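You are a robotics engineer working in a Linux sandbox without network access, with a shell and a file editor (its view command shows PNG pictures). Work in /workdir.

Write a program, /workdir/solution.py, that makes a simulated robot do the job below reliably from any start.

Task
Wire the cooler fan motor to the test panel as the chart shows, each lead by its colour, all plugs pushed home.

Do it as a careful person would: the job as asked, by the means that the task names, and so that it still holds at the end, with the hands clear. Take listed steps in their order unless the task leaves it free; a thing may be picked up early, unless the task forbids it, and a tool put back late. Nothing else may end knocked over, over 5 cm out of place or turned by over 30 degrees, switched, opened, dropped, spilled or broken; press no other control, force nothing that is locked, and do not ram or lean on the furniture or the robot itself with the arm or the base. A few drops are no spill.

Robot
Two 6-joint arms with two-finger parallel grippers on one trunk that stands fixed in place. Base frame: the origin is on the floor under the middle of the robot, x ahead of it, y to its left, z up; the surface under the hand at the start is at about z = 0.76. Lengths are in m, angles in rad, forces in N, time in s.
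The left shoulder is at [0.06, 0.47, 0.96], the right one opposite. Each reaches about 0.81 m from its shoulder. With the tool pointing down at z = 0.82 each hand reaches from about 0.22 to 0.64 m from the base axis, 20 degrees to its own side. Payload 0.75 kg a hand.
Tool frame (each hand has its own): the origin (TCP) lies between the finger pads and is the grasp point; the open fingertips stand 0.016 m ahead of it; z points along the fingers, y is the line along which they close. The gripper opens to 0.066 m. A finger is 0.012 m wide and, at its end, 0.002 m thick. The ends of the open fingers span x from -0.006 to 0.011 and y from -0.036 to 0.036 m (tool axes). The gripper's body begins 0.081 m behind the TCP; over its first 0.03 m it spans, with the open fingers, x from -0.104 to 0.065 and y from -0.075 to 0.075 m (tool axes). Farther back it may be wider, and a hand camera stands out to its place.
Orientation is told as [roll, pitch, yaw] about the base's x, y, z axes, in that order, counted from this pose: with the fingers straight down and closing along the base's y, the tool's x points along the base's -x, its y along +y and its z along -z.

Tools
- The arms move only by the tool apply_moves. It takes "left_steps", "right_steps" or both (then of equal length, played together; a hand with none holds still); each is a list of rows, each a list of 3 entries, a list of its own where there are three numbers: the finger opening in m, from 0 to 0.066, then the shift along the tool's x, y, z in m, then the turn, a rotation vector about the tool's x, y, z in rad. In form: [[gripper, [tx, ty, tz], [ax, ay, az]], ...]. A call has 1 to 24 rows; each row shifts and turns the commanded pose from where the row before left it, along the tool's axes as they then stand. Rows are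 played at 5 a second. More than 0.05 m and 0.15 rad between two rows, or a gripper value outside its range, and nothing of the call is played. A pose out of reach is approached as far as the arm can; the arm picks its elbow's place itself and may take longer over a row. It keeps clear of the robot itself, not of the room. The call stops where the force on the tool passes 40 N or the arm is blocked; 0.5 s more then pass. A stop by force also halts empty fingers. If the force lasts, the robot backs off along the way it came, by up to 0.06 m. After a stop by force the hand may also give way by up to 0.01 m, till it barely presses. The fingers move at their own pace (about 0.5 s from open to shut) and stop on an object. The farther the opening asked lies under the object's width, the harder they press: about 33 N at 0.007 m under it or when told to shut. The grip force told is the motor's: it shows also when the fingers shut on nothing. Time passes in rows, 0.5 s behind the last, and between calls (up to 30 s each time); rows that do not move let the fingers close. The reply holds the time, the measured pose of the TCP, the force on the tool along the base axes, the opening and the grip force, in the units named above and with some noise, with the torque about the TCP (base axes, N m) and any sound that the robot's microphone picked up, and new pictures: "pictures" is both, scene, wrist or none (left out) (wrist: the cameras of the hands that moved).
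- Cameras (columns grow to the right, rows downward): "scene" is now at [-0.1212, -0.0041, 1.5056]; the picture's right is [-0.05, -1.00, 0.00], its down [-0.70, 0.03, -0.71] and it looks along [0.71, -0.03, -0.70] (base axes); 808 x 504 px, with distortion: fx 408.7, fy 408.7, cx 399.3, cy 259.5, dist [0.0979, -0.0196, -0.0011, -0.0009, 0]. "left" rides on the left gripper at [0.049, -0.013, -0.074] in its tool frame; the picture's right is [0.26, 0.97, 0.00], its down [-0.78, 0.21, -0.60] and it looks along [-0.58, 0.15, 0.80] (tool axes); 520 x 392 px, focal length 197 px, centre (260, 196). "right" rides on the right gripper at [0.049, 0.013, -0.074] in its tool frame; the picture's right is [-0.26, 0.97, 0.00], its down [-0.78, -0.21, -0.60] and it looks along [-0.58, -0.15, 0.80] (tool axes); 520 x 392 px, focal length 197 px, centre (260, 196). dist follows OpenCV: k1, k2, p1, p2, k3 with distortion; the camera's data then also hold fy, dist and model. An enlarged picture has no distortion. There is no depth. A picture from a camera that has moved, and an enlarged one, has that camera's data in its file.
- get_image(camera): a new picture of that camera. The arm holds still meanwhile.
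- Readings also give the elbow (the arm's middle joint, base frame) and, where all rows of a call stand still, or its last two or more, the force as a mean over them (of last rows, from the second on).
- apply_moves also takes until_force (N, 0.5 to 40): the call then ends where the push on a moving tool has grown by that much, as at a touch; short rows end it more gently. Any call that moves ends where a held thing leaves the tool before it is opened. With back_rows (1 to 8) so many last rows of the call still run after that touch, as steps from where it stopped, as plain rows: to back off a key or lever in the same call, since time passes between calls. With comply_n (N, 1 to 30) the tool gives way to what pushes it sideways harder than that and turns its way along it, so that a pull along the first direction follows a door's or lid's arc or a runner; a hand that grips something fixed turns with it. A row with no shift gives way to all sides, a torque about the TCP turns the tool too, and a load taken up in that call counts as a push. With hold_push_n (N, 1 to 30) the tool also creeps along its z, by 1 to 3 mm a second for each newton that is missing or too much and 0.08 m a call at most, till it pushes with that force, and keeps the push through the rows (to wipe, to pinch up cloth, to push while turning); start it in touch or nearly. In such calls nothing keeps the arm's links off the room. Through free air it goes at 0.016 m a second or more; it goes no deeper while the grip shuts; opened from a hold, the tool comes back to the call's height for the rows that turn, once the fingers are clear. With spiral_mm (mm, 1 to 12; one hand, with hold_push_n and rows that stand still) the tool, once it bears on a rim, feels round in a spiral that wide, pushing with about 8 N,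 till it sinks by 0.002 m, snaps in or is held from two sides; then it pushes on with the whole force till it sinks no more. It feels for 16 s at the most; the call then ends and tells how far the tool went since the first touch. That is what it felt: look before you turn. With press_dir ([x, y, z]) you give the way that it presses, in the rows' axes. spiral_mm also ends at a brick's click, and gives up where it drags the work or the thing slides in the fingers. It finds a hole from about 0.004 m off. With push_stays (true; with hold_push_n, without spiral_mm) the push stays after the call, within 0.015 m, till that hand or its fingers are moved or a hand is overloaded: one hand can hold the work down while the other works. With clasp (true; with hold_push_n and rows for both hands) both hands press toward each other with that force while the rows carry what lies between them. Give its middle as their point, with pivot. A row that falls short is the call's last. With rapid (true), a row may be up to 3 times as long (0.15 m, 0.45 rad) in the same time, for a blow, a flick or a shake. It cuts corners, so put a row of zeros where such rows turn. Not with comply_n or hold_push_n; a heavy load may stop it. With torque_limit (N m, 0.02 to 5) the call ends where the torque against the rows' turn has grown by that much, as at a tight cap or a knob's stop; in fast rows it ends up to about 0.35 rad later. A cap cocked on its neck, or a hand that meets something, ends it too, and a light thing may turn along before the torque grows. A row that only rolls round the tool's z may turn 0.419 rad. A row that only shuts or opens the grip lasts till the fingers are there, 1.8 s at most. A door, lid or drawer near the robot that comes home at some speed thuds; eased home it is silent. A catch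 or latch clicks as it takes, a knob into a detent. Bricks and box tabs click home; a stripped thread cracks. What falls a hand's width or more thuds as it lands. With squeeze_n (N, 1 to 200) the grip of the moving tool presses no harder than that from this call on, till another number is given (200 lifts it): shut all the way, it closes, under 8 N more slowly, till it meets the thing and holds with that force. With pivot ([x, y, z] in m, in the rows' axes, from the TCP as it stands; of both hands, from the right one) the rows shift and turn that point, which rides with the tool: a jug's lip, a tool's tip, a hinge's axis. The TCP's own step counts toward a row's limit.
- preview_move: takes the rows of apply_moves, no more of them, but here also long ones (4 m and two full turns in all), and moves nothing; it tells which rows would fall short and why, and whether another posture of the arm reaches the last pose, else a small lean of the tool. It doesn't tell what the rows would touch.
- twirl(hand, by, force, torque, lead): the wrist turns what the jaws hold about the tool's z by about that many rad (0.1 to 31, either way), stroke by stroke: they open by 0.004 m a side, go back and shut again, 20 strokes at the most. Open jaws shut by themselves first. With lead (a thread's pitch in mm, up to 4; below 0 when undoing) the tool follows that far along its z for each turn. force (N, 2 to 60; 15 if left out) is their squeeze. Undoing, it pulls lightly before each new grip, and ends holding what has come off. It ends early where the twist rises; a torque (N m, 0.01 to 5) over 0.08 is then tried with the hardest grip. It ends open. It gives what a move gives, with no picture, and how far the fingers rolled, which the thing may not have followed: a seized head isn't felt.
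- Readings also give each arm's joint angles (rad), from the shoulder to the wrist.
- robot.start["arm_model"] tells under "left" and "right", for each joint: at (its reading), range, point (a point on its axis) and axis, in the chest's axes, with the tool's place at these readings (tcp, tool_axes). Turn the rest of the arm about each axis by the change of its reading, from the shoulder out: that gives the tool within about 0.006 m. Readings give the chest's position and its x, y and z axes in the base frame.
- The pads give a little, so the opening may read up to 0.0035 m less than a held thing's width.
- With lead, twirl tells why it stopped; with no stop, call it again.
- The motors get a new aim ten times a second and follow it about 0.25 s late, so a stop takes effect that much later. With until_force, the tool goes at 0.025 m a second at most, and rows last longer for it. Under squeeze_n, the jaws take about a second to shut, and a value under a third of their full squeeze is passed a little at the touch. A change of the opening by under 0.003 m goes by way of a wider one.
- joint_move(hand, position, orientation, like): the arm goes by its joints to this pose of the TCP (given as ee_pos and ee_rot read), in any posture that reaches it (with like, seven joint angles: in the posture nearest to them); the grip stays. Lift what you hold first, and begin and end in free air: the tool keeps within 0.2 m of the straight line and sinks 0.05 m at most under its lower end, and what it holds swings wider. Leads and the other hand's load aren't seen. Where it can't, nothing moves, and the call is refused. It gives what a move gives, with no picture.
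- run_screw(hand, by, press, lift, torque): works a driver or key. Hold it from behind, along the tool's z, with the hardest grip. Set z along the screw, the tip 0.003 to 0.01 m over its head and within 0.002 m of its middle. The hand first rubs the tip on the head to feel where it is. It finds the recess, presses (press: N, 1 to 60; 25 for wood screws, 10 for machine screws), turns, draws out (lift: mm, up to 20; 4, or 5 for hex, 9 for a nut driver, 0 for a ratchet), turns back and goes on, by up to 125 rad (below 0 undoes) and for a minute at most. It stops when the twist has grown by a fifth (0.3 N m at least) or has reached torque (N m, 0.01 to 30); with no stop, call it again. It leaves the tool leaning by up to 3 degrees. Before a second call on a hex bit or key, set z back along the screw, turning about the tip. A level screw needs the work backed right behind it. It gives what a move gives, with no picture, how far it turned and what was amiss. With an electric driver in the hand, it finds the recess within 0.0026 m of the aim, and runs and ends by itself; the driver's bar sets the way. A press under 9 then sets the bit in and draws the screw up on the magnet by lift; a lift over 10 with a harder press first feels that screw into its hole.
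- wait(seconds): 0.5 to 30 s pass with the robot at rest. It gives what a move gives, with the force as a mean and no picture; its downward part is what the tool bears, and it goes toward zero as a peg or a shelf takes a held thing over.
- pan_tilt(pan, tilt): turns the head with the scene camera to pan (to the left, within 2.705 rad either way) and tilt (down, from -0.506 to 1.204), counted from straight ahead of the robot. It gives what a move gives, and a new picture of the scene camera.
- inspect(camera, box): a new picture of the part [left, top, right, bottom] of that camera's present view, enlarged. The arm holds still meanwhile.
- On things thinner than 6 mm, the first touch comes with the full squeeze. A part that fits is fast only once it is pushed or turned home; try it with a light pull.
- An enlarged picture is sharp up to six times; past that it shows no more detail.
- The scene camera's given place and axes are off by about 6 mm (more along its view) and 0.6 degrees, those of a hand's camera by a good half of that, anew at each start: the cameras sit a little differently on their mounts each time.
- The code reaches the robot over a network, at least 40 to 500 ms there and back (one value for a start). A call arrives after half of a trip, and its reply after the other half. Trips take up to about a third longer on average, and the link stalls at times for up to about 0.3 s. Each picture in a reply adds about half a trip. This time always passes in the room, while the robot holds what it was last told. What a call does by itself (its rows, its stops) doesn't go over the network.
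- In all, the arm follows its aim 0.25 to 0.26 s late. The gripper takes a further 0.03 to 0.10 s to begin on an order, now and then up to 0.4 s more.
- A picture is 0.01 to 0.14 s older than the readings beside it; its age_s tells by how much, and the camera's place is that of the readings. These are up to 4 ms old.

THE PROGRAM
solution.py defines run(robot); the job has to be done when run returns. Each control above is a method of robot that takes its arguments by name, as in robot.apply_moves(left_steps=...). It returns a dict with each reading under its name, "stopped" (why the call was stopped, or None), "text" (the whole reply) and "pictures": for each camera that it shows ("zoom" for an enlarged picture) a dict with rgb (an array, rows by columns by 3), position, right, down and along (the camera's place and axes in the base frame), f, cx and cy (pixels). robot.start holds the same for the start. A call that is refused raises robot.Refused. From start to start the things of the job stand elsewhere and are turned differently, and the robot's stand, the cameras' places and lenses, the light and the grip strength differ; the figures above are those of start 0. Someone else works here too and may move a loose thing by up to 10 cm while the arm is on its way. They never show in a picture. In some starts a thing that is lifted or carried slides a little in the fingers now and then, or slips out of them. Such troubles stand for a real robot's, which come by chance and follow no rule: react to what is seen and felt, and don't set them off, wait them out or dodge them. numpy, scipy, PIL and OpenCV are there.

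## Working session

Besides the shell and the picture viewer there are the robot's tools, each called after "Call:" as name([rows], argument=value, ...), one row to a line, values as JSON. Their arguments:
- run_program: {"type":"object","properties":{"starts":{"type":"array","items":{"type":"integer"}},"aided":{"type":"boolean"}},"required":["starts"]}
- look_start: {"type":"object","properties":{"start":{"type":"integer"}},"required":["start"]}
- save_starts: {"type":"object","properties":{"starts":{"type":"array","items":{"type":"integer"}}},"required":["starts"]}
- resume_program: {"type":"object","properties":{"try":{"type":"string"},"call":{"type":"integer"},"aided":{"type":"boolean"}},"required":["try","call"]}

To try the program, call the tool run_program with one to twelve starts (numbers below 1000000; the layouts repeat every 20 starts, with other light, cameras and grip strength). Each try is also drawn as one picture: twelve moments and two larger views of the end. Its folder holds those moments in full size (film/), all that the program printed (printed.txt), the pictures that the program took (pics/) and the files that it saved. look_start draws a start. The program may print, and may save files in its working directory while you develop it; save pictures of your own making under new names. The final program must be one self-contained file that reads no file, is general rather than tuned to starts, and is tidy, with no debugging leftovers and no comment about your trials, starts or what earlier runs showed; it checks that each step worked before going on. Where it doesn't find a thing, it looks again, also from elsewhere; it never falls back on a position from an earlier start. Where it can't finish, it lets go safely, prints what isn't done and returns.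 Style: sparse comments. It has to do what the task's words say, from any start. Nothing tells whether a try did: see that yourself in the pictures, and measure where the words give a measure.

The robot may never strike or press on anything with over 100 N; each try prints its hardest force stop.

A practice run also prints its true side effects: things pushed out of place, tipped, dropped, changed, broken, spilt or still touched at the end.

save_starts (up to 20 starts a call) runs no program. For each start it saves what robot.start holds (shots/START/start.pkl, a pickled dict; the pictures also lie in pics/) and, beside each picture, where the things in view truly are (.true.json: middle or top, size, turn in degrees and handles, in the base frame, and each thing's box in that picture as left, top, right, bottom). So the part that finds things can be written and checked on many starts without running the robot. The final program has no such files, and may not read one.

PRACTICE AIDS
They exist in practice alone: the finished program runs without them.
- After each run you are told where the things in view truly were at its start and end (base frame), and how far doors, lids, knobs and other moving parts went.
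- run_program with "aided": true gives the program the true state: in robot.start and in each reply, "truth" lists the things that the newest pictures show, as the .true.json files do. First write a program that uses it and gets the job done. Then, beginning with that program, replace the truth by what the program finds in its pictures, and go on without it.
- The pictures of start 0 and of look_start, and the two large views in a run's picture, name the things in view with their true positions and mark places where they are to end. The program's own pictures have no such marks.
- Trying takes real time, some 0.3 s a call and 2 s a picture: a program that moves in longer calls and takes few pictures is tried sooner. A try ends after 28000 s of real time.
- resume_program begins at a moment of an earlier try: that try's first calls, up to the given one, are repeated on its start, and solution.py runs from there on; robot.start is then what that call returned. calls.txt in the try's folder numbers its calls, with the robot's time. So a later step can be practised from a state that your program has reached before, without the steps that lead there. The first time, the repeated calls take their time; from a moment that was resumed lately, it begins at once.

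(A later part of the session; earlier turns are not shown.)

```bash
cd /workdir; sed -n 205,310p src/b_vision.py; sed -n 1,12p src/c_motion.py
```

```text
    scores = np.array([sample(top, cells[:, None] + offsets @ spin(yaw * UP)[:2, :2].T) @ weights for yaw in yaws])
    plugs = []
    for _ in range(8):
        k, i = np.unravel_index(scores.argmax(), scores.shape)
        if scores[k, i] < 0.62:
            break
        guess = Plug(grid[int(cells[i, 1]), int(cells[i, 0])], heading(yaws[k]), scores[k, i])
        gaps = (cells - cells[i]) @ level_frame(guess.axis)[:2, :2].T
        scores[:, (np.abs(gaps[:, 0]) < 24) & (np.abs(gaps[:, 1]) < 8)] = 0
        plug = fit_plug(view, colour, guess, level_frame(guess.axis), [0.004, 0.004, 1e-5, 0.15, 0.01])
        if plug.score > 0.4:
            plugs.append(plug._replace(score=(plug.score + guess.score / 1.3) / 2))
    return sorted(plugs, key=lambda plug: -plug.score)


def propped(view, colour, plug):
    """Fits a lying plug again, allowing for a stiff wire that holds its tail off the table."""
    fits, ray = [], plug.centre - view.place
    for dip in (0, 0.14, 0.28, 0.42, -0.14):
        axis = np.cos(dip) * unit(plug.axis * [1, 1, 0]) - np.sin(dip) * UP
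        height = TABLE + max(RADIUS * np.cos(dip) + HALF * abs(np.sin(dip)), 0.002 + TIP * np.sin(dip))
        start = Plug(view.place + ray * (height - view.place[2]) / ray[2], axis, 0)
        fits.append(fit_plug(view, colour, start, level_frame(axis), [0.004, 0.004, 0.001, 0.15, 0.06 if dip else 0.02]))
    best = max(fits, key=lambda fit: fit.score - 0.25 * abs(fit.axis[2]))
    return best if best.score > plug.score + 0.06 else plug


def held_plug(view, colour, guess):
    """Finds the plug between the fingers; guess and result are in tool axes."""
    p, rot = view.tool
    looks = ('grey', 'dark') if colour == 'black' else (colour,)
    frame = np.array([guess.axis, [0, 1, 0], np.cross(guess.axis, [0, 1, 0])]) @ rot.T
    start = Plug(p + rot @ guess.centre, frame[0], 0)
    same = [fit_plug(view, look, start, frame, [0.003, 0.001, 0.002, 0.02, 0.025]) for look in looks]
    fits = [(fit.score + 0.08, fit) for fit in same]
    for slide, pitch, look in product((0, -0.005, 0.005, -0.011, 0.011), (0, -0.2, 0.2, -0.45, 0.45), looks):
        if max(fit.score for _, fit in fits) > 0.85:
            break
        axis = rot @ spin([0, pitch, 0]) @ guess.axis
        frame = np.array([axis, rot[:, 1], np.cross(axis, rot[:, 1])])
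        start = Plug(p + rot @ guess.centre + slide * axis, axis, 0)
        fit = fit_plug(view, look, start, frame, [0.006, 0.001, 0.002, 0.02, 0.15])
        fits.append((fit.score - 0.1 * abs(pitch) - 3 * abs(slide), fit))
    best = max(fits, key=lambda pair: pair[0])[1]
    return Plug((best.centre - p) @ rot, best.axis @ rot, best.score)


def fingertip(views, side):
    """The corner of an open finger in tool axes, its pixel, and how clearly the views show it."""
    corner = np.array([0.0084, side * 0.0334, 0.016])
    p, rot = views[0].tool
    pixel, *ends = views[0].project(p + (corner + np.array([[0, 0, 0], [-5, 0, 0], [1, 2.3 * side, -5]]) / 1000) @ rot.T)
    ways = unit(ends - pixel)
    grid = pixel + np.array(list(product(np.arange(-25, 25.1, 0.5), repeat=2)))
    total = 0
    for view, (way, other) in product(views, (ways, ways[::-1])):
        bright, out = np.log(view.image.max(2) + 20), 1.2 * unit(way * (way @ other) - other)
        line = grid[:, None] + np.arange(2.0, 14)[:, None] * way
        total = total + np.clip(sample(bright, line + out) - sample(bright, line - out), -0.3, 1).mean(1)
    return corner, grid[total.argmax()], total.max() / (2 * len(views))


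class TableMap:
    """What the head camera shows of the table, as maps with cells of 2 mm."""
    CELL, LOW, HIGH = 0.002, np.array([0.12, -0.7]), np.array([0.8, 0.7])

    def __init__(self, views, hidden):
        self.view = views[0]
        xs, ys = (np.arange(a, b, self.CELL) for a, b in zip(self.LOW, self.HIGH))
        self.grid = np.stack(np.meshgrid(xs, ys, TABLE + 0.002, indexing='ij'), -1)[:, :, 0]
        self.leads = {colour: np.zeros(self.grid.shape[:2], bool) for colour in CHART}
        self.bare = np.zeros(self.grid.shape[:2], bool)
        for view in views:
            pixels = view.project(self.grid)
            shown = view.shows(pixels)
            top = sample(cv2.GaussianBlur(view.image, (0, 0), 1), pixels) + 5
            tint = np.log(top[..., :2] / top[..., 1:])
            wood = shown & (tint[..., 0] > 0.2) & (tint[..., 1] > 0)
            if wood.any():
                usual, light = np.median(tint[wood], 0), np.median(top[wood][:, 0])
                self.bare |= shown & (norm(tint - usual) < 0.3) & (top[..., 0] > 0.45 * light)
            for colour in CHART:
                self.leads[colour] |= shown & (sample(view.mask(colour), pixels) > 0.5)
        disc = cv2.getStructuringElement(cv2.MORPH_ELLIPSE, (11, 11))
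        solid = cv2.morphologyEx((~self.bare).astype(np.uint8), cv2.MORPH_OPEN, disc) > 0
        shade = cv2.resize(hidden(self.grid[2::5, 2::5], 0.012).astype(np.uint8), self.bare.shape[::-1]) > 0
        self.things = solid & ~shade & (self.grid[..., 0] > 0.24)
        for mask in self.leads.values():
            mask &= ~solid & ~shade

    def at(self, layer, points):
        cells = np.clip(np.round((points[..., :2] - self.LOW) / self.CELL).astype(int), 0, np.array(layer.shape) - 1)
        return layer[cells[..., 0], cells[..., 1]]

    def around(self, points):
        """The share of bare table on a ring round each point."""
        return self.at(self.bare, points[..., None, :] + 0.03 * heading(np.linspace(0, 6, 22))).mean(-1)

    def room(self, taken):
        return cv2.distanceTransform((~taken).astype(np.uint8), cv2.DIST_L2, 3) * self.CELL

    def may_be_filled(self, points):
        """Whether something standing on the table could reach up to these points."""
        eye = self.view.place
        behind = eye + (points - eye) * (TABLE - eye[2]) / (points[..., 2:] - eye[2])
        return self.at(self.things, points) & self.at(self.things, behind) & self.at(self.things, (points + behind) / 2)


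def hand_spheres(opening):
    """The hand as rows of x, y, z, radius in tool axes; the first two are the fingertips."""
    half = opening / 2
    rows = [(0.002, s * (half + y), z, r) for y, z, r in
            ((0.001, 0.009, 0.007), (0.005, -0.014, 0.011), (0.018, -0.05, 0.021)) for s in (1, -1)]
    rows += [(x, y, -0.097, 0.017) for x in (-0.02, 0.012) for y in (-0.06, -0.02, 0.02, 0.06)]
    rows += [(-0.093, y, z, 0.013) for y in (-0.011, 0.011) for z in (-0.092, -0.114)]
    rows += [(-0.06, 0, -0.108, 0.025), (0.054, 0, -0.082, 0.012), (0, 0, -0.125, 0.036), (0, 0, -0.165, 0.033),
             (0, 0, -0.2, 0.038)]
    return np.array(rows)
```

```bash
cd /workdir; cat src/d_plan.py
```

```text
Plan = namedtuple('Plan', 'cost hand tilt skew plug socket')
TILTS = np.radians([10, 16, 21, 26, 31, 36])
SKEWS = np.radians([-36, -24, -12, 0, 12, 24, 36])
ROLLS = np.radians([-40, -30, -20, -10, 0, 10, 20, 30, 40])
JAW, RELEASE, HOVER, PIN = 0.026, 0.02, 0.07, TIP - HALF
# Before a socket the plug waits low and nose up, so that its wire stays off the robot's platform.
WAITING = dict(gap=0.025, rise=0.04, nose=0.2)


def mesh(*values):
    return [a.ravel() for a in np.meshgrid(*values, indexing='ij')]


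def flat(points, z=0.0):
    return points * [1, 1, 0] + np.multiply.outer(z, UP)


def grasp_pose(centre, yaw, tilt):
    """The tool with its fingertips on the table, to either side of a lying plug."""
    ahead = 0.006 * np.cos(tilt) + 0.016 * np.sin(tilt) - 0.007
    height = 0.011 * np.sin(tilt) + 0.016 * np.cos(tilt)
    return flat(centre, TABLE + height) - np.asarray(ahead)[..., None] * heading(yaw), stance(yaw, tilt)


def usual_hold(tilt):
    p, rot = grasp_pose(np.zeros(3), 0.0, tilt)
    return Plug(apply(flip(rot), (TABLE + RADIUS) * UP - p), rot[..., 0, :], 0.0)


class Scout(Rig):
    """Finds the motor, the panel and the plugs."""

    def overlook(self, point, focal=1150):
        box = zoom_box(View(self.scene).project(point), self.scene, focal / self.scene['f'])
        return self.world.settle(View(self.robot.inspect(camera='scene', box=box)['pictures']['zoom']))

    def hidden(self, points, margin=0.0):
        """Whether the motor or the panel stands between the head camera and these points."""
        rays = self.views[0].place - points
        steps = np.arange(0, 0.27, 0.01)[:, None] * (rays / rays[..., 2:])[..., None, :]
        return self.distance(points[..., None, :] + steps).min(-1) < margin

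    def locate(self, views, units=ROWS):
        """Brings the poses of the units up to date; tells whether their free sockets were all found."""
        discs, complete = [dark_discs(view) for view in views], True
        for name in units:
            free = [socket for socket in ROWS[name][0] if socket not in self.seated]
            enough = min(len(free), max(3, len(free) - 2))
            found = [self.world.match(view, blobs, free) if self.located else {} for view, blobs in zip(views, discs)]
            if max(map(len, found)) < enough:
                rows = [find_row(view, blobs, name, free) for view, blobs in zip(views, discs) if len(blobs)]
                pose, hits = max(rows, key=lambda row: len(row[1]), default=(None, {}))
                if len(hits) >= max(enough, 2) and not (self.located and norm(pose[:2] - self.world.frame(name)[0][:2]) > 0.13):
                    self.world.reset(name, pose)
                    found = [self.world.match(view, blobs, free) for view, blobs in zip(views, discs)]
            complete &= max(map(len, found)) >= enough
            for i, view in enumerate(views):
                if len(found[i]) >= min(2, len(free)):
                    self.world.learn(view, found[i])
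                    used = np.array(list(found[i].values())).reshape(-1, 1, 2)
                    discs[i] = discs[i][np.all(norm(discs[i][:, :2] - used) > 1, 0)]
        return complete

    def look(self):
        for hand in HANDS:
            self.park(hand)
        for tilt, x in ((0.9, 0.42), (0.75, 0.55), (1.05, 0.35)):
            if self.scene is None:
                self.state = self.robot.pan_tilt(pan=0.0, tilt=tilt)
                self.scene = self.state['pictures']['scene']
            self.views = [self.overlook(np.array([x, y, TABLE])) for y in (0, 0.3, -0.3)]
            if self.locate(self.views) or self.located:
                self.located = True
                self.table = TableMap([self.world.settle(view) for view in self.views], self.hidden)
                return
            self.scene = None
        raise Setback('the sockets of the motor and the panel are not to be seen')

    def socketed(self, view, name):
        """Fits the plug that should sit in a socket."""
        inward = self.world.frame(name)[1]
        start = Plug(self.world.socket(name) - HALF * inward, inward, 0)
        looks = ('black', 'grey', 'dark') if COLOUR[name] == 'black' else (COLOUR[name],)
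        fits = [fit_plug(view, look, start, level_frame(inward), [0.004, 0.003, 0.0003, 0.03, 0.005]) for look in looks]
        return max(fits, key=lambda fit: fit.score)

    def loose_plugs(self, colour, views):
        found = [plug for view in views for plug in lying_plugs(view, colour, TableMap.LOW + 0.04, TableMap.HIGH - 0.04)
                 if plug.score > 0.6 and self.distance(plug.centre) > 0.008
                 and (view.hand or not self.hidden(plug.centre) and self.table.around(plug.centre) > 0.4)]
        plugs = []
        for plug in sorted(found, key=lambda plug: -plug.score):
            if all(norm(plug.centre - other.centre) > 0.011 for other in plugs):
                plugs.append(plug)
        return plugs[:len(set(CHART[colour]) - self.seated)]

    def visit(self, hand, points, yaw, dip, far, cost):
        """Takes a picture from the best of these ways for a hand's camera to look at a point, if any will do."""
        rot = stance(yaw, np.pi / 2 - dip - 0.2 + 0 * yaw)
        eye = points - far[:, None] * (np.cos(dip) * heading(yaw) - np.sin(dip) * UP)
        q = self.solve(hand, eye - rot @ EYE[hand], rot)
        cost = (cost + self.strain(hand, q, 0.066) + penalty(self.clearance(hand, q, 0.066), 0.05, 8)
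                + 0.3 * norm(q - self.joints(hand)))
        if not np.isfinite(cost.min()):
            return []
        self.travel(hand, q[cost.argmin()], opening=0.066)
        return [self.glance(hand)]

    def calibrate(self, hand):
        """Shows the sockets to a hand's camera from several sides, to learn where that arm truly stands."""
        views = []
        for swing, dip, far in ((55, 38, 0.34), (25, 58, 0.27), (0, 48, 0.23)):
            origin, inward, left = self.world.frame('panel')
            more, turn, aside = mesh((0, 0.03, 0.06), np.radians([0, 10, 20]), (0.06, 0.1, 0.14))
            yaw = bearing(inward) - SIDE[hand] * (np.radians(swing) + turn)
            for view in self.visit(hand, origin + np.outer(SIDE[hand] * aside, left), yaw, np.radians(dip), far + more,
                                   5 * more + turn + 3 * np.abs(aside - 0.08)):
                views.append(view)
                self.sight(view, 3)
        for side in (1, -1) if views else ():
            corner, pixel, clarity = fingertip([self.world.settle(view) for view in views], side)
            if clarity > 0.25:
                self.world.learn_mount(views[-1], corner, pixel)
        self.park(hand)

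    def search(self, colour):
        """Looks for a lead's loose plugs with the hands' cameras."""
        plugs = []
        for hand in HANDS:
            for x, y in ((0.26, 0.06), (0.28, 0.3), (0.5, 0.3)):
                yaw, far = mesh(np.radians([0, -30, -60, -90]) * SIDE[hand], (0.26, 0.3, 0.34))
                views = self.visit(hand, np.array([x, SIDE[hand] * y, TABLE]), yaw, 1.2, far, 10 * far)
                plugs = self.loose_plugs(colour, views)
                if plugs:
                    break
            self.park(hand)
            if plugs:
                break
        return plugs

    def strays(self, colour, plug, views):
        """Where the views agree on another lead in the way of the fingers: distances aside of a plug, and heights."""
        s, t, h = mesh(np.arange(-0.034, 0.011, 0.002), np.arange(-0.016, 0.017, 0.002), np.arange(0.002, 0.045, 0.002))
        points = flat(plug.centre, TABLE) + np.stack([s, t, h], -1) @ level_frame(unit(flat(plug.axis)))
        found = np.zeros(len(points), bool)
        for other in set(CHART) - {colour, 'black'}:
            votes, vetoed = 0, False
            for view in views:
                pixels, blur = view.project(points), int(0.003 * view.scale(plug.centre)) | 1
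                shown = view.shows(pixels) & ~view.behind_fingers(points, 0.002)
                there = sample(cv2.dilate(view.mask(other), np.ones((blur, blur))), pixels) > 0.5
                votes, vetoed = votes + (shown & there) * (2 if view.hand else 1), vetoed | shown & ~there
            found |= (votes > 2) & ~vetoed & (s > -0.011 - 0.5 * h)
        return np.abs(t[found]), h[found]

    def sight(self, view, least):
        """Takes in the free sockets that a hand's camera shows."""
        found = self.world.match(view, dark_discs(view), [name for name in OWNER if name not in self.seated])
        if len(found) < least:
            return {}
        self.world.learn(view, found)
        return found


class Planner(Scout):
    """Chooses arm, grasp and posture."""

    def facing(self, name, held, roll, gap, rise=0.0, nose=0.0):
        """The tool with a held plug in line with a socket and its tip this far before the face."""
        _, inward, left = self.world.frame(name)
        rot = stance(bearing(inward), np.arcsin(held.axis[..., 2]), roll)
        rot = spin(-nose * left) @ between(apply(rot, held.axis), inward) @ rot
        return self.world.socket(name) - gap * inward + rise * UP - apply(rot, held.centre + TIP * held.axis), rot

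    def insertions(self, hand, name, held, roll):
        """The cost of each way into a socket, and the readings at which it begins."""
        seat, front, waiting = (self.solve(hand, *self.facing(name, held, roll, **where))
                                for where in (dict(gap=-PIN), dict(gap=0.024), WAITING))
        cost = (self.strain(hand, seat, RELEASE, close=True, skip=name) + penalty(self.arms[hand].bend(seat), 1.2, 14)
                + sum(self.strain(hand, q, 0.01, close=True, skip=name) for q in (front, waiting)) / 2)
        return cost + 1.5 * roll ** 2 + 3 * np.maximum(norm(seat - waiting) + norm(seat - front) - 1.0, 0), waiting

    def grasps(self, hand, centre, yaw, tilt):
        """The cost of each way to grasp a lying plug, and the readings at which it begins."""
        p, rot = grasp_pose(centre, yaw, tilt)
        low, high = self.solve(hand, p, rot), self.solve(hand, p + HOVER * UP, rot)
        spheres = hand_spheres(JAW)[2:]
        undersides = p[..., None, :] + spheres[:, :3] @ flip(rot) - spheres[:, 3:] * UP
        crowding = (self.table.may_be_filled(undersides) * ramp(undersides[..., 2], 0.88, 0.8)).max(-1)
        return (self.strain(hand, low, JAW, close=True) + self.strain(hand, high, JAW) / 2 + 4 * crowding
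                + 3 * np.maximum(norm(high - low) - 0.7, 0)), high

    def entangled(self, colour, plug):
        """Whether other wires lie where the fingers close."""
        points = plug.centre + patch(range(-14, 10, 3), (-14, -11, -8, 8, 11, 14)) @ level_frame(plug.axis)[:2]
        return any(self.table.at(layer, points).sum() > 2 for other, layer in self.table.leads.items()
                   if other not in (colour, 'black'))

    def plan(self, plug, socket, hands=HANDS):
        """The best way to take a lying plug to a socket, or with no socket just to pick it up."""
        plans, dip = [], -np.arcsin(plug.axis[2])
        for hand in hands:
            tilt, skew = mesh(TILTS, SKEWS)
            cost, q = self.grasps(hand, plug.centre, bearing(plug.axis) + skew, tilt - dip)
            cost = cost + 4 * (tilt - 0.45) ** 2 + 6 * skew ** 2 + 0.1 * norm(q - self.rest(hand))
            if socket:
                held_tilt, roll = mesh(TILTS, ROLLS)
                after, goal = self.insertions(hand, socket, usual_hold(held_tilt), roll)
                cost += np.where(tilt[:, None] == held_tilt, after + 0.04 * norm(q[:, None] - goal) ** 2, np.inf).min(1)
            i = cost.argmin()
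            plans.append(Plan(cost[i], hand, tilt[i] - dip, skew[i], plug, socket))
        return min(plans, key=lambda plan: plan.cost)

    def mouth(self, name):
        """Where the wire leaves a plug in this socket."""
        return self.world.socket(name) - 0.045 * self.world.frame(name)[1]

    def spots(self):
        """Open places on the table, with a cost for how narrow each is."""
        x, y = mesh(np.arange(0.23, 0.56, 0.015), np.arange(-0.44, 0.45, 0.025))
        points = np.stack([x, y, 0 * x + TABLE + RADIUS], -1)
        taken = ~self.table.bare | np.any(list(self.table.leads.values()), 0)
        room = self.table.at(self.table.room(taken), points)
        keep = (self.table.around(points) > 0.6) & (self.distance(points, self.seated) > 0.045)
        return points[keep], penalty(room[keep], 0.035, 4)

    def onward(self, centres, yaws, socket):
        """The cost of taking plugs that lay like this to a socket."""
        costs = []
        for hand, tilt in product(HANDS, TILTS[[2, 3, 4]]):
            after, goal = self.insertions(hand, socket, usual_hold(tilt), ROLLS)
            if np.isfinite(after.min()):
                cost, q = self.grasps(hand, centres, yaws, tilt + 0 * yaws)
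                costs.append(cost + (after + 0.04 * norm(q[:, None] - goal) ** 2).min(1))
        return np.min(costs + [np.full(len(centres), np.inf)], 0)

    def choose(self, colour, plugs, candidates):
        """The next step with a lead, if any; a plug that no arm can take to its socket is moved."""
        free = [name for name in CHART[colour] if name not in self.seated]
        plans = []
        for plug in candidates:
            doubt = 3 * self.entangled(colour, plug) + 4 * max(0.85 - plug.score, 0)
            crossed = np.cross(plug.axis, sum(other.centre - plug.centre for other in plugs)) @ UP * self.run_of(colour)[1] < 0
            for name in free + [None]:
                plan = self.plan(plug, name)
                plans.append(plan._replace(cost=plan.cost + doubt + (crossed + 7 * (name != free[0]) if name else 12)))
        return min((plan for plan in plans if np.isfinite(plan.cost)), key=lambda plan: plan.cost, default=None)

    def run_of(self, colour):
        first, second = map(self.world.socket, CHART[colour])
        return second - first

    def front(self, points, depth):
        """These points, set at a depth before the faces of the motor and the panel."""
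        points = flat(points, SOCKET_Z)
        ahead = np.arange(0.6, 0.2, -0.004)
        lines = points[..., None, :] * [0, 1, 1] + ahead[:, None] * [1, 0, 0]
        first = np.where(self.distance(lines) < depth, ahead, points[..., :1] - depth).min(-1)
        return points * [0, 1, 1] + first[..., None] * [1, 0, 0]

    def landings(self, colour, name, shift):
        """Places for a lead's free plug while the other goes into this socket, the best first."""
        other = next(other for other in CHART[colour] if other != name)
        start, way = self.world.socket(name), unit(self.world.socket(other) - self.world.socket(name))
        reach = np.arange(0.6 * LENGTH[colour], 0.05, -0.015)
        legs = np.array([(self.world.socket(taken) - start) @ way for taken in self.seated | {name}])
        cost = penalty(np.abs(reach[:, None] - 0.03 - legs), 0.08).sum(1) - 0.5 * reach
        points = start + (reach[np.argsort(cost)[:8], None] - abs(shift) / 2) * way
        return self.front(points, np.clip(self.world.socket(other)[0] - 0.27, 0.05, 0.075) + shift / 2)

    def lift_spots(self, point, ahead):
        """Places over which to lift a lead whose plug was taken here, the best first."""
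        behind = flat(point - 0.08 * ahead)
        return behind + np.linspace(0, 0.6, 5)[:, None] * (np.array([0.3, behind[1], 0]) - behind)

    def aloft(self, hand, colour, spots, yaw):
        """The readings at which a held lead's free plug hangs clear over one of the spots (the first if
        it can), and those at which that plug stands on the table."""
        index, turn, nose, height = mesh(range(len(spots)), np.radians(np.arange(-90, 91, 15)),
                                         np.radians(np.arange(20, 71, 10)), (0.09, 0.05))
        touch = TABLE + LENGTH[colour] + 0.07 - 0.055 * (1 - np.sin(nose))
        p = flat(spots[index], touch) + 0.06 * np.cos(nose)[:, None] * heading(yaw + turn)
        rot = stance(yaw + turn, np.arcsin(self.held[hand].axis[2]) + nose)
        high, low = self.solve(hand, p + np.outer(height, UP), rot), self.solve(hand, p - 0.02 * UP, rot)
        cost = (self.strain(hand, high, 0.01) + self.strain(hand, low, 0.01) + 2 * turn ** 2 + 2 * (nose - 0.9) ** 2
                + 0.5 * index - 50 * height + 0.2 * norm(high - self.joints(hand)) ** 2 + norm(high - low) ** 2)
        if not np.isfinite(cost.min()):
            raise Setback(f'the {hand} arm cannot lift the {colour} lead clear')
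        return high[cost.argmin()], low[cost.argmin()]

    def drawn_out(self, hand, colour, name, end):
        """The readings at which a held lead lies stretched from its other end past this socket."""
        (_, inward, left), held = self.world.frame(name), self.held[hand]
        p, rot = self.facing(name, held, 0.0, **WAITING)
        side = np.sign((p - end) @ left)
        spare = max(LENGTH[colour] - 0.08 - abs((p - end) @ left), 0)
        share, turn, rise, nose = mesh((1, 0.7, 0.4, 0), (0, 0.3, 0.6), (0.01, 0.03, 0.06), (0.2, 0.4, 0.6))
        q = self.solve(hand, p + np.outer(side * spare * share, left) + np.outer(rise, UP),
                       stance(bearing(inward) + side * turn, np.arcsin(held.axis[2]) + nose))
        return q[np.argmin(self.strain(hand, q, 0.01) + 6 * (1 - share) - turn + 15 * rise - nose)]
```

```bash
cd /workdir; cat src/e_job.py
```

```text
class Job(Planner):
    """Picks the plugs up and pushes them home."""

    def __init__(self, robot):
        super().__init__(robot)
        self.hangs, self.steps, self.misses = (dict.fromkeys(CHART, 0) for _ in range(3))
        self.colour, self.shunned, self.tucked = None, [], set()

    def spot(self, hand, colour, plug, reach):
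        """Finds a lying plug again with the hand's camera."""
        view = self.zoom(hand, plug.centre, 1.6)
        found = [other for other in lying_plugs(view, colour, plug.centre - reach, plug.centre + reach)
                 if other.score > 0.55 and other.axis @ unit(flat(plug.axis)) > 0.85]
        if not found:
            raise Setback(f'the {colour} plug is not where it was seen')
        return view, propped(view, colour, min(found, key=lambda other: norm(other.centre - plug.centre) - 0.04 * other.score))

    def touch_down(self, hand, p, rot):
        """Lowers the tool until it meets the table, which is expected at p."""
        for _ in range(3):
            before = self.tool(hand)[0][2]
            touched = self.line(hand, p - 0.012 * UP, rot, until_force=6)
            height = self.tool(hand)[0][2]
            if touched and (height < p[2] + 0.002 or before - height < 0.002):
                break
        return height - p[2]

    def examine(self, hand, colour):
        """Measures how the plug sits between the fingers."""
        (p, rot), held = self.tool(hand), self.held[hand]
        view = self.zoom(hand, p + rot @ (held.centre + 0.012 * held.axis), 2.4)
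        fit = held_plug(view, colour, held)
        if fit.score > max(0.5, min(held.score - 0.15, 0.7)):
            self.held[hand] = held = fit
        proud = HALF + (held.centre - [-0.006, 0, 0.016]) @ held.axis
        if not 0.001 < proud < 0.025 or not 0.05 < held.axis[2] < 0.75:
            raise Setback(f'the {colour} plug sits badly in the fingers')
        return view

    def pick(self, colour, plan):
        hand, plug = plan.hand, plan.plug

        def pose(rise):
            p, rot = grasp_pose(plug.centre, bearing(plug.axis) + plan.skew, plan.tilt)
            return p + rise * UP, rot

        self.travel(hand, self.solve(hand, *pose(HOVER)), opening=JAW)
        views = list(self.views)
        for reach in (0.025, 0.012, 0.012):
            view, plug = self.spot(hand, colour, plug, reach)
            views.append(view)
            turned = abs(plug.axis[2] - plan.plug.axis[2]) > 0.07
            if turned:
                better = self.plan(plug, plan.socket, [hand])
                plan = better if np.isfinite(better.cost) else plan._replace(plug=plug)
            if reach < 0.02 and not turned:
                break
            self.line(hand, *pose(0.024))
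        aside, height = self.strays(colour, plug, views)
        if self.misses[colour] < 3 and np.sum(aside < np.where(height > 0.021, 0.001, 0.007)) > 10:
            self.shunned.append(plug.centre)
            raise Setback(f'another lead lies across the {colour} plug')
        if len(aside) > 12:
            # Shut fingers pass between the wires, and part them as they open.
            self.line(hand, *pose(0.05))
            self.grip(hand, 0.002)
            self.line(hand, *pose(plug.centre[2] - TABLE + RADIUS + 0.005), pace=0.3)
            self.grip(hand, 0.019 + 0.017 * abs(np.tan(plan.skew)))
        elif norm(self.tool(hand)[0] - pose(0.024)[0]) > 0.003:
            self.line(hand, *pose(0.016))
        if self.touch_down(hand, *pose(0)) > 0.008:
            raise Setback('the fingers came down on something')
        self.take(hand, colour, usual_hold(plan.tilt - np.arcsin(plug.axis[2])))
        self.line(hand, *pose(0.045))
        self.examine(hand, colour)

    def take(self, hand, colour, hold):
        self.grip(hand, 0.0)
        if not 0.0075 < self.width(hand) < 0.0118:
            raise Setback(f'the fingers did not close on the {colour} plug alone')
        self.held[hand] = hold

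    def unplug(self, name, latched=True):
        """Draws a plug out of its socket; tells which hand has it."""
        colour, hold = COLOUR[name], usual_hold(0.45)
        ways = {hand: self.insertions(hand, name, hold, ROLLS) for hand in HANDS}
        hand = min(HANDS, key=lambda hand: ways[hand][0].min())
        cost, q = ways[hand]
        if not np.isfinite(cost.min()):
            raise Setback(f'no hand can get at the plug in {name}')
        roll, inward = ROLLS[cost.argmin()], self.world.frame(name)[1]
        self.travel(hand, q[cost.argmin()], opening=RELEASE + 0.004)
        for rise in (0.03, 0.016):
            self.line(hand, *self.facing(name, hold, roll, -PIN, rise))
            view = self.zoom(hand, self.world.socket(name) - HALF * inward, 1.6)
            plug = self.socketed(view, name)
            if plug.score > 0.5:
                self.world.loosen(OWNER[name], [0.001, 0.001, 0.005])
                self.world.learn(view, {name: view.project(plug.centre + HALF * inward)}, 0.0006)
        self.line(hand, *self.facing(name, hold, roll, -PIN), pace=0.3)
        self.take(hand, colour, hold)
        popped = self.pull(hand, name)
        self.world.loosen(OWNER[name], [0.004, 0.002, 0.03])
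        if latched and not popped:
            self.let_go(hand, RELEASE)
            raise Setback(f'the plug did not come out of {name}')
        self.seated.discard(name)
        self.tucked.discard(colour)
        self.back_off(hand, 0.035)
        self.heard.clear()
        self.examine(hand, colour)
        return hand

    def lay(self, hand, colour):
        """Puts the held plug down where it can be taken to its socket."""
        held, free = self.held[hand], [name for name in CHART[colour] if name not in self.seated]
        anchor, here = self.anchor(colour), self.tool(hand)[0]
        centres, cost = self.spots()
        cost += 5 * norm(centres - here)
        if anchor is not None:
            cost += penalty(LENGTH[colour] - norm(centres - anchor), 0.13, 30)
        index, yaw = mesh(np.argsort(cost)[:120], np.radians(np.arange(-150, 151, 30)))
        tilt = np.clip(np.arcsin(held.axis[2]), 0.1, 0.7)
        own, q = self.grasps(hand, centres[index], yaw, tilt + 0 * yaw)
        cost = cost[index] + own + 0.2 * norm(q - self.joints(hand)) ** 2
        few = np.argsort(cost)[:500]
        i = few[np.argmin(cost[few] + np.minimum(self.onward(centres[index[few]], yaw[few], free[0]), 20))]
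        if np.isfinite(cost[i]):
            self.travel(hand, q[i], anchor=anchor)
            self.touch_down(hand, *grasp_pose(centres[index[i]], yaw[i], tilt))
        self.let_go(hand)

    def let_go(self, hand, opening=JAW):
        self.grip(hand, opening)
        p, rot = self.tool(hand)
        self.line(hand, p - 0.03 * rot[:, 2] + 0.025 * UP)

    def anchor(self, colour):
        return next((self.mouth(name) for name in CHART[colour] if name in self.seated), None)

    def hang(self, hand, colour, name, shift):
        """Carries a lead hanging free, and lays it out from near its second socket past its first."""
        p, rot = self.tool(hand)
        ahead = unit(flat(rot @ self.held[hand].axis))
        self.line(hand, flat(p - 0.04 * ahead, TABLE + 0.15), pace=1.0)
        high, low = self.aloft(hand, colour, self.lift_spots(p, ahead), bearing(ahead))
        self.travel(hand, low)
        self.glide(hand, high, 0.25)
        self.peek(hand, colour, 'lifted')
        high, low = self.aloft(hand, colour, self.landings(colour, name, shift), bearing(self.world.frame(name)[1]))
        self.travel(hand, high, pace=0)
        self.peek(hand, colour, 'hanging')
        self.glide(hand, low, 0)
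        self.peek(hand, colour, 'touch')
        self.glide(hand, self.drawn_out(hand, colour, name, self.tool(hand)[0]), 0.6)
        self.peek(hand, colour, 'laid')

    def approach(self, hand, name):
        """The roll with which to enter a socket, and the readings at which to wait before it."""
        cost, q = self.insertions(hand, name, self.held[hand], ROLLS)
        i = np.argmin(cost + 0.04 * norm(q - self.joints(hand)) ** 2)
        if not np.isfinite(cost[i]):
            raise Setback(f'the plug cannot be brought to {name} as it is held')
        return ROLLS[i], q[i]

    def aim(self, hand, colour, name, roll, gap, reach):
        """Holds the plug just before a socket and measures both; tells whether the socket was seen."""
        p, rot = self.facing(name, self.held[hand], roll, gap)
        self.line(hand, p - 0.25 * EYE[hand][1] * rot[:, 1] * (gap + 0.01) / 0.03, rot)
        view = self.examine(hand, colour)
        centre, share = fit_disc(view, self.world.socket(name), self.world.frame(name)[2], reach)
        if share > 0.25:
            self.world.learn(view, {name: view.project(centre)}, 0.0004)
        return share > 0.25

    def tip(self, hand, name):
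        """Where the held plug's tip stands from a socket: inward, to the left and up."""
        (p, rot), held = self.tool(hand), self.held[hand]
        return level_frame(self.world.frame(name)[1]) @ (p + rot @ (held.centre + TIP * held.axis) - self.world.socket(name))

    def nudge(self, hand, name, ahead, astray, load):
        """Steps along a socket's axis and back toward it, adding load to the push; gives the push then read."""
        frame, jac = level_frame(self.world.frame(name)[1]), self.arms[hand].jacobian(self.joints(hand))
        step = np.r_[np.r_[ahead, -0.8 * astray] @ frame, 0, 0, 0]
        reply = self.shift_aim(hand, np.linalg.solve(jac, step) + load * frame[0] @ jac[:3] / self.STIFFNESS)
        return np.inf if reply['stopped'] else -frame[0] @ reply[hand + '_force']

    def relax(self, hand, slack):
        self.shift_aim(hand, np.clip(slack, -self.FRICTION, self.FRICTION) - self.lag[hand])

    def regrip(self, hand, name):
        """Lets a half-entered plug line itself up with its socket."""
        held = self.held[hand]
        self.grip(hand, 0.015)
        axis = unit(self.world.frame(name)[1] @ self.tool(hand)[1] * [1, 0, 1])
        self.take(hand, COLOUR[name], held._replace(axis=axis))

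    def push(self, hand, name, roll, rise):
        """Feeds the pin in, steering the hand back on the axis at every step; tells whether it snapped home."""
        self.line(hand, *self.facing(name, self.held[hand], roll, 0.007, rise), pace=0.3)
        slack, mark = self.lag[hand], len(self.heard)
        idle = -self.world.frame(name)[1] @ self.state[hand + '_force']
        tip, origin, free, stuck, eased = self.tip(hand, name), np.zeros(3), 1.0, 0, False
        for _ in range(45):
            inside = tip[0] > 0.003
            astray = tip[1:] - np.clip(tip[1:], -0.0015, 0.0015) if inside else tip[1:] - [0, rise]
            load = (1 - free) * (2.5 if inside else 1.5 if stuck < 3 else 0)
            force = self.nudge(hand, name, 0.0005 + 0.002 * free, astray, load)
            before, tip = tip, self.tip(hand, name) - origin
            if tip[0] < -0.002:
                idle = min(force, 20)
            else:
                free = ramp(tip[0] - before[0], 0.0003, 0.002)
                stuck += free < 0.5
            if 'snap' in self.heard[mark:] or tip[0] < 0.003 and (stuck > 5 or force - idle > 10):
                break
            if not eased and tip[0] > 0.006 and (force - idle > 13.5 or tip[0] > PIN):
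                self.relax(hand, slack)
                self.regrip(hand, name)
                tip, eased, free = np.array([min(tip[0], 0.009), 0, 0]), True, 0.0
                origin = self.tip(hand, name) - tip
            elif force - idle > 24 or tip[0] > PIN + 0.004 or norm(tip[1:]) > 0.005:
                break
        self.relax(hand, slack)
        return self.heard[mark:][-1:] == ['snap']

    def pull(self, hand, name):
        """Draws the held plug back a little in the same way; tells whether it popped free."""
        self.relax(hand, np.zeros(6))
        origin, mark, tip, free = self.tip(hand, name), len(self.heard), np.zeros(3), 0.0
        for _ in range(16):
            force = self.nudge(hand, name, -0.0005 - 0.001 * free, tip[1:] - np.clip(tip[1:], -0.001, 0.001), 2.5 * (free - 1))
            before, tip = tip, self.tip(hand, name) - origin
            free = ramp(before[0] - tip[0], 0.0003, 0.002)
            if 'pop' in self.heard[mark:] or abs(force) > 28 or tip[0] < -0.011:
                break
        self.relax(hand, self.lag[hand])
        return 'pop' in self.heard[mark:]

    def back_off(self, hand, distance):
        p, rot = self.tool(hand)
        self.line(hand, p - distance * rot @ self.held[hand].axis, pace=0.3)

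    def insert(self, hand, colour, name):
        roll, q = self.approach(hand, name)
        self.travel(hand, q, pace=0.7, anchor=self.anchor(colour), berth=0.02)
        self.peek(hand, colour, 'waiting')
        self.world.loosen(OWNER[name], [0.001, 0.001, 0.005])
        self.sight(self.glance(hand), 1)
        for rise in (0.0003, 0.0008, -0.001, 0.002, -0.002, 0.0003):
            seen = [self.aim(hand, colour, name, roll, gap, reach) for gap, reach in ((0.024, 0.008), (0.014, 0.004))]
            if not any(seen):
                self.world.loosen(OWNER[name], [0.02, 0.02, 0.05])
                raise Setback(f'{name} is not where it was seen')
            home = self.push(hand, name, roll, rise)
            self.world.loosen(OWNER[name], [0.001, 0.001, 0.01])
            if home:
                self.seated.add(name)
                self.let_go(hand, RELEASE)
                return
            self.back_off(hand, 0.03)
            self.world.loosen(OWNER[name], [0.002, 0.002, 0.02])
        raise Setback(f'the {colour} plug did not go into {name}')

    def tuck(self, name):
        """Bends the wire behind a plug down to the table."""
        _, inward, left = self.world.frame(name)
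        aside = np.arange(-0.02, 0.021, 0.001)
        line = self.mouth(name) - 0.04 * inward - 0.004 * UP + np.outer(aside, left)
        seen = np.max([sample(view.mask(COLOUR[name]), view.project(line)) * view.shows(view.project(line))
                       for view in self.views], 0)
        point = line[np.argmax(np.convolve(seen, [1, 2, 3, 2, 1], 'same') - 150 * np.abs(aside))]
        yaw, roll = mesh(np.radians([-90, -70, 70, 90]), np.radians([-15, 0, 15]))
        rot = stance(yaw, 0 * yaw, roll)
        p = flat(point, TABLE + 0.004) - rot @ [0.0025, 0, 0.016]
        ways = []
        for hand in HANDS:
            low, high = self.solve(hand, p, rot), self.solve(hand, p + HOVER * UP, rot)
            cost = (self.strain(hand, low, 0, close=True, skip=name) + self.strain(hand, high, 0, skip=name)
                    + 3 * np.cos(yaw) + np.abs(roll) + 0.5 * norm(high - self.joints(hand)))
            ways.append((cost.min(), hand, cost.argmin(), high))
        cost, hand, i, high = min(ways)
        if np.isfinite(cost):
            self.park(HANDS[hand == 'left'])
            self.travel(hand, high[i], opening=0.0, berth=0.02)
            self.line(hand, p[i] + 0.052 * UP, rot[i])
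            self.peek(hand, COLOUR[name], 'above')
            self.line(hand, p[i], rot[i], pace=0.3)
            self.peek(hand, COLOUR[name], 'down')
            self.line(hand, p[i] + HOVER * UP, rot[i])

    def overhangs(self, colour):
        """Whether a lead's loop is long enough to lean on the robot's platform."""
        depth = (LENGTH[colour] - (np.pi / 2 - 1) * norm(self.run_of(colour))) / 2
        return np.mean([self.mouth(name)[0] for name in CHART[colour]]) - depth < 0.185

    def audit(self):
        """Strikes off plugs that have left their sockets; after a stray pop, gives the one that stands out most."""
        gone = {name for view in self.views for name in self.world.match(view, dark_discs(view), sorted(self.seated))
                if self.socketed(view, name).score < 0.5}
        self.seated -= gone
        popped, self.heard = 'pop' in self.heard, []
        if gone or not popped or not self.seated:
            return None

        def depth(name):
            plug = max((self.socketed(view, name) for view in self.views), key=lambda plug: plug.score)
            return (plug.centre - self.world.socket(name)) @ plug.axis if plug.score > 0.4 else 0
        return min(self.seated, key=depth)

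    def advance(self, colour):
        """Does the next thing that this lead needs."""
        plugs = self.loose_plugs(colour, self.views) or self.search(colour)
        open_plugs = [plug for plug in plugs
                      if self.misses[colour] > 2 or all(norm(plug.centre - point) > 0.012 for point in self.shunned)]
        plan = self.choose(colour, plugs, open_plugs)
        taken = [name for name in CHART[colour] if name in self.seated]
        if taken and (plan is None or self.misses[colour] % 4 == 2):
            hand, name, stays = self.unplug(taken[0]), taken[0], False
        elif plan is None:
            raise Setback(f'no hand can get at a loose {colour} plug')
        else:
            self.pick(colour, plan)
            hand, name = plan.hand, plan.socket
            if name is None:
                return self.lay(hand, colour)
            way = unit(self.run_of(colour)) * (1 if name == CHART[colour][0] else -1)
            offsets = [plug.centre - self.mouth(name) for plug in plugs if plug is not plan.plug]
            stays = taken or any(offset @ way > 0.06 and norm(offset) < 0.9 * LENGTH[colour] for offset in offsets)
        if not stays:
            self.approach(hand, name)
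            self.hang(hand, colour, name, (0, 0.03, -0.02)[self.hangs[colour] % 3])
            self.hangs[colour] += 1
        self.insert(hand, colour, name)

    def recover(self):
        """Puts down what a hand still holds, and lifts the hands off the table."""
        for hand in HANDS:
            try:
                if self.held[hand]:
                    self.lay(hand, self.colour)
                elif self.tool(hand)[0][2] < 0.83:
                    self.let_go(hand)
            except Setback as trouble:
                print(trouble)
                self.grip(hand, JAW)

    def step(self):
        """Does the next part of the job that the last look calls for; tells whether there was one."""
        shaky = self.audit()
        todo = [colour for colour, names in CHART.items() if not self.seated.issuperset(names) and self.steps[colour] < 12]
        loops = [colour for colour, names in CHART.items()
                 if self.seated.issuperset(names) and colour not in self.tucked and self.overhangs(colour)]
        if shaky:
            self.colour = COLOUR[shaky]
            self.insert(self.unplug(shaky, latched=False), self.colour, shaky)
        elif todo:
            self.colour = colour = min(todo, key=lambda colour: self.steps[colour] // 7)
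            self.steps[colour] += 1
            try:
                self.advance(colour)
            except Setback:
                self.misses[colour] += 1
                raise
            self.misses[colour], self.shunned = 0, []
        else:
            for colour in loops:
                self.tucked.add(colour)
                for name in CHART[colour]:
                    self.tuck(name)
        return bool(shaky or todo or loops)

    def work(self):
        untried = list(HANDS)
        for _ in range(50):
            try:
                self.look()
                if untried:
                    while untried:
                        self.calibrate(untried.pop(0))
                elif not self.step():
                    return
            except Setback as trouble:
                print(trouble)
                self.recover()


def run(robot):
    job = Job(robot)
    job.work()
    for colour, names in CHART.items():
        for name in names:
            if name not in job.seated:
                print(f'Not done: the {colour} lead is not plugged into {name}.')
```

```bash
cd /workdir; cat dev/tail.py; cat dev/ts.sh dev/tr.sh; ls dev runs | head -150
```

```text
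import pickle, traceback, time as _time
np.set_printoptions(precision=4, suppress=True, linewidth=200)
TRACE = []
def _short(v):
    if isinstance(v, Plug): return 'Plug(%s,%s,%.2f)' % (np.round(np.asarray(v.centre) * 1e3, 1), np.round(v.axis, 2), v.score)
    if isinstance(v, Plan): return 'Plan(%.1f %s t%.0f s%.0f %s %s)' % (v.cost, v.hand, np.degrees(v.tilt), np.degrees(v.skew), _short(v.plug), v.socket)
    if isinstance(v, View): return 'view'
    if isinstance(v, dict): return '{%s}' % ','.join(map(str, v))
    if isinstance(v, (list, tuple)): return '(%s)' % ', '.join(map(_short, v))
    if isinstance(v, np.ndarray): return 'R' if v.shape == (3, 3) else str(v) if v.size < 7 else 'arr'
    if isinstance(v, float): return '%.4f' % v
    return str(v)
class Recorder:
    def __init__(s, robot):
        s.robot, s.log, s.start, s.Refused = robot, [], robot.start, robot.Refused
    def __getattr__(s, name):
        def call(**k):
            try: r = getattr(s.robot, name)(**k)
            except s.Refused as e:
                s.log.append((name, k, str(e))); raise
            s.log.append((name, k, dict(r, pictures={c: dict(p, rgb=cv2.imencode('.png', p['rgb'])[1]) for c, p in r.get('pictures', {}).items()})))
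            if r.get('stopped') or r.get('heard') or 'as far as the arm' in r['text']:
                TRACE.append('%4d   ! %s %s %s' % (len(s.log), str(r.get('stopped'))[:110], r.get('heard'), 'SHORT' if 'as far as the arm' in r['text'] else ''))
            return r
        return call
REC = [None]
def _traced(owner, name, enter=False):
    f = owner[name] if isinstance(owner, dict) else getattr(owner, name)
    def g(*a, **k):
        args = a if isinstance(owner, dict) else a[1:]
        if enter: TRACE.append('%4d > %s %s' % (len(REC[0].log), name, _short(args)))
        try: r = f(*a, **k)
        except Setback as e:
            TRACE.append('%4d   %s SETBACK %s' % (len(REC[0].log), name, e)); raise
        if not enter: TRACE.append('%4d   %s %s -> %s' % (len(REC[0].log), name, _short(args), _short(r)))
        return r
    if isinstance(owner, dict): owner[name] = g
    else: setattr(owner, name, g)
for _n in ('look', 'calibrate', 'pick', 'hang', 'lay', 'insert', 'recover', 'dangle', 'reseat', 'unplug', 'search', 'drag', 'tuck', 'regrip'):
    if hasattr(Job, _n): _traced(Job, _n, True)
for _n in ('locate', 'loose_plugs', 'choose', 'socketed', 'spot', 'touch_down', 'sight', 'approach', 'push', 'depth', 'pull', 'audit'):
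    if hasattr(Job, _n): _traced(Job, _n)
for _n in ('held_plug', 'fit_disc', 'fingertip'): _traced(globals(), _n)
_run = run
def run(robot):
    REC[0] = rec = Recorder(robot)
    try: _run(rec)
    except Exception as e: TRACE.append(traceback.format_exc()); print("CRASH", repr(e))
    finally:
        if type(robot).__name__ not in ('Fake', 'Replay'):
            pickle.dump((rec.start, rec.log), open('log.pkl', 'wb')); open('trace.txt', 'w').write('\n'.join(TRACE) + '\n')
_shift = Job.shift_aim
NOW = {}
def shift_aim(self, hand, change):
    r = _shift(self, hand, change); name = NOW['name']; B = level_frame(self.world.frame(name)[1])
    T = [t for t in r.get('truth', []) if t['name'] == NOW['colour'] + ' banana plug' and norm(np.array(t['centre']) - self.tool(hand)[0]) < 0.025]
    TRACE.append('%4d      tip %s F %s %s' % (len(REC[0].log), (self.tip(hand, name) * 1e3).round(1), (B @ r[hand + '_force']).round(1), [t['tilt'] for t in T]))
    return r
Job.shift_aim = shift_aim
_unplug = Job.unplug
def unplug(self, name, **k):
    NOW.update(name=name, colour=COLOUR[name]); return _unplug(self, name, **k)
Job.unplug = unplug
_strays = Job.strays
def strays(self, *a):
    t, h = _strays(self, *a)
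    if len(t): TRACE.append('%4d   STRAYS %d blocking %d t>=%.0f h %.0f-%.0f' % (len(REC[0].log), len(t), np.sum(t < np.where(h > 0.021, 0.001, 0.007)), t.min() * 1e3, h.min() * 1e3, h.max() * 1e3))
    return t, h
Job.strays = strays
_insert = Job.insert
def insert(self, hand, colour, name):
    NOW.update(name=name, colour=colour); return _insert(self, hand, colour, name)
Job.insert = insert
_look = Job.look
def look(self):
    _look(self); T = {}
    for n, k, r in REC[0].log[-3:]:
        for t in r.get('truth', []):
            if 'plug' in t['name']: T[t['name'][:3], tuple(t['centre'])] = t
    o, n, l = self.world.frame('panel')
    TRACE.append('%4d   TRUTH ' % len(REC[0].log) + ' '.join('%s(%d,%d,%d|%d)' % (k[0], *(1e3 * (np.array(k[1]) - [0, 0, .76])), t['tilt']) for k, t in sorted(T.items())))
    T = {t['name']: t for n, k, r in REC[0].log[-3:] for t in r.get('truth', []) if 'test lead' in t['name']}
    if len(self.seated) == 8:
        for t in T.values(): TRACE.append('%4d   LEAD %s %s' % (len(REC[0].log), t['name'][:3], ' '.join('(%d,%d,%d)' % tuple(1e3 * (np.array(c) - [0, 0, .76])) for c in sorted(t['corners']))))
Job.look = look
def peek(self, hand, colour, tag):
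    self.overlook(np.array([self.world.socket('N')[0] - 0.08, 0.06, 0.78]), 900)
    T = [t for t in REC[0].log[-1][2].get('truth', []) if t['name'] == colour + ' banana plug']
    p, rot = self.tool(hand)
    TRACE.append('%4d   PEEK %s tcp (%d,%d,%d) yaw %d tilt %d ' % (len(REC[0].log), tag, *(1e3 * (p - [0, 0, .76])), np.degrees(bearing(rot @ [-1, 0, 1])), np.degrees(np.arccos(-rot[2, 2]))) + ' '.join('(%d,%d,%d|%d|%d)' % (*(1e3 * (np.array(t['centre']) - [0, 0, .76])), t['tilt'], t['yaw']) for t in T if norm(np.array(t['centre']) - p) > 0.03))
Job.peek = peek
#!/bin/sh
# short trace: ts.sh run from to
awk -v a=${2:-20} -v b=${3:-99999} '$1+0>=a && $1+0<=b' /workdir/runs/$1/trace.txt | grep -v "  locate\|fingertip\|force on the tool changed\|choose\|  tip \[\|held_plug\|fit_disc\|sight\|audit\|> look\|> insert\|None snap\|  approach (\|loose_plugs\|TRUTH\|PEEK \(lifted\|hanging\|waiting\|above\|down\)\|> recover\|  spot (\|socketed" | grep -v "\(pick\|insert\|hang\|unplug\) SETBACK" | sed 's/(view, [a-z]*, Plug([^)]*))//; s/touch_down ([a-z]*, \[[^]]*\], R)/td/; s/Plan(//; s/Plug(//; s/  */ /g; s/\[ /[/g' | cut -c1-${W:-110}
#!/bin/sh
# tr.sh run from to
awk -v a=${2:-20} -v b=${3:-99999} '$1+0>=a && $1+0<=b' /workdir/runs/$1/trace.txt | grep -v "  locate\|fingertip\|  spot (\|force on the tool changed\|choose" | sed 's/(view, [a-z]*, Plug([^)]*))//; s/fit_disc (view, \(\[[^]]*\]\), \[[^]]*\],/disc \1/; s/(view, view, view)//; s/  */ /g; s/\[ /[/g' | cut -c1-${W:-130}
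dev:
a1.py
a10.py
a11.py
a2.py
a3.py
a4.py
a5.py
a6.py
a7.py
a8.py
a9.py
b1.py
b2.py
build.sh
cal.pkl
ds.py
ds2.py
ds_014_start12.pkl
ds_014_start13.pkl
ds_014_start2.pkl
ds_014_start6.pkl
ds_014_start8.pkl
ds_015_start21.pkl
ds_015_start22.pkl
ds_015_start26.pkl
ds_015_start29.pkl
ds_015_start33.pkl
ds_015_start36.pkl
e1.py
e2.py
e3.py
e4.py
e5.py
e6.py
e7.py
e8.py
ed.py
end.py
exp1.py
exp2.py
ext.py
f1.py
fake.py
fk.py
g1.py
g2.py
g3.py
g4.py
g5.py
h1.py
held.pkl
kin.py
lay.py
lay2.py
leads.py
lg.py
lib0.py
lying.pkl
m1.py
mont.py
p1.py
pk.sh
prev.npy
pu.py
pu2.py
rp.py
sn.py
t1.py
t2.py
t3.py
t4.py
t5.py
t6.py
t7.py
t8.py
t9.py
tail.py
tk.py
tk2.py
tp1.py
tp2.py
tp3.py
tplan.py
tr.sh
ts.sh
tv1.py
vis0.py

runs:
002_start0
003_start0
004_start0
005_start0
006_start0
006_start12
006_start7
007_start10
008_start4
009_start0
009_start12
009_start2
010_start0
010_start12
010_start13
010_start2
011_start0
011_start12
011_start13
011_start2
012_start0
012_start12
012_start7
013_start0
013_start12
013_start13
013_start2
014_start12
014_start13
014_start2
014_start6
014_start8
015_start21
015_start22
015_start26
015_start29
015_start33
015_start36
016_start41
016_start42
016_start43
016_start44
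016_start45
016_start46
016_start49
016_start50
016_start53
016_start54
016_start55
016_start56
```

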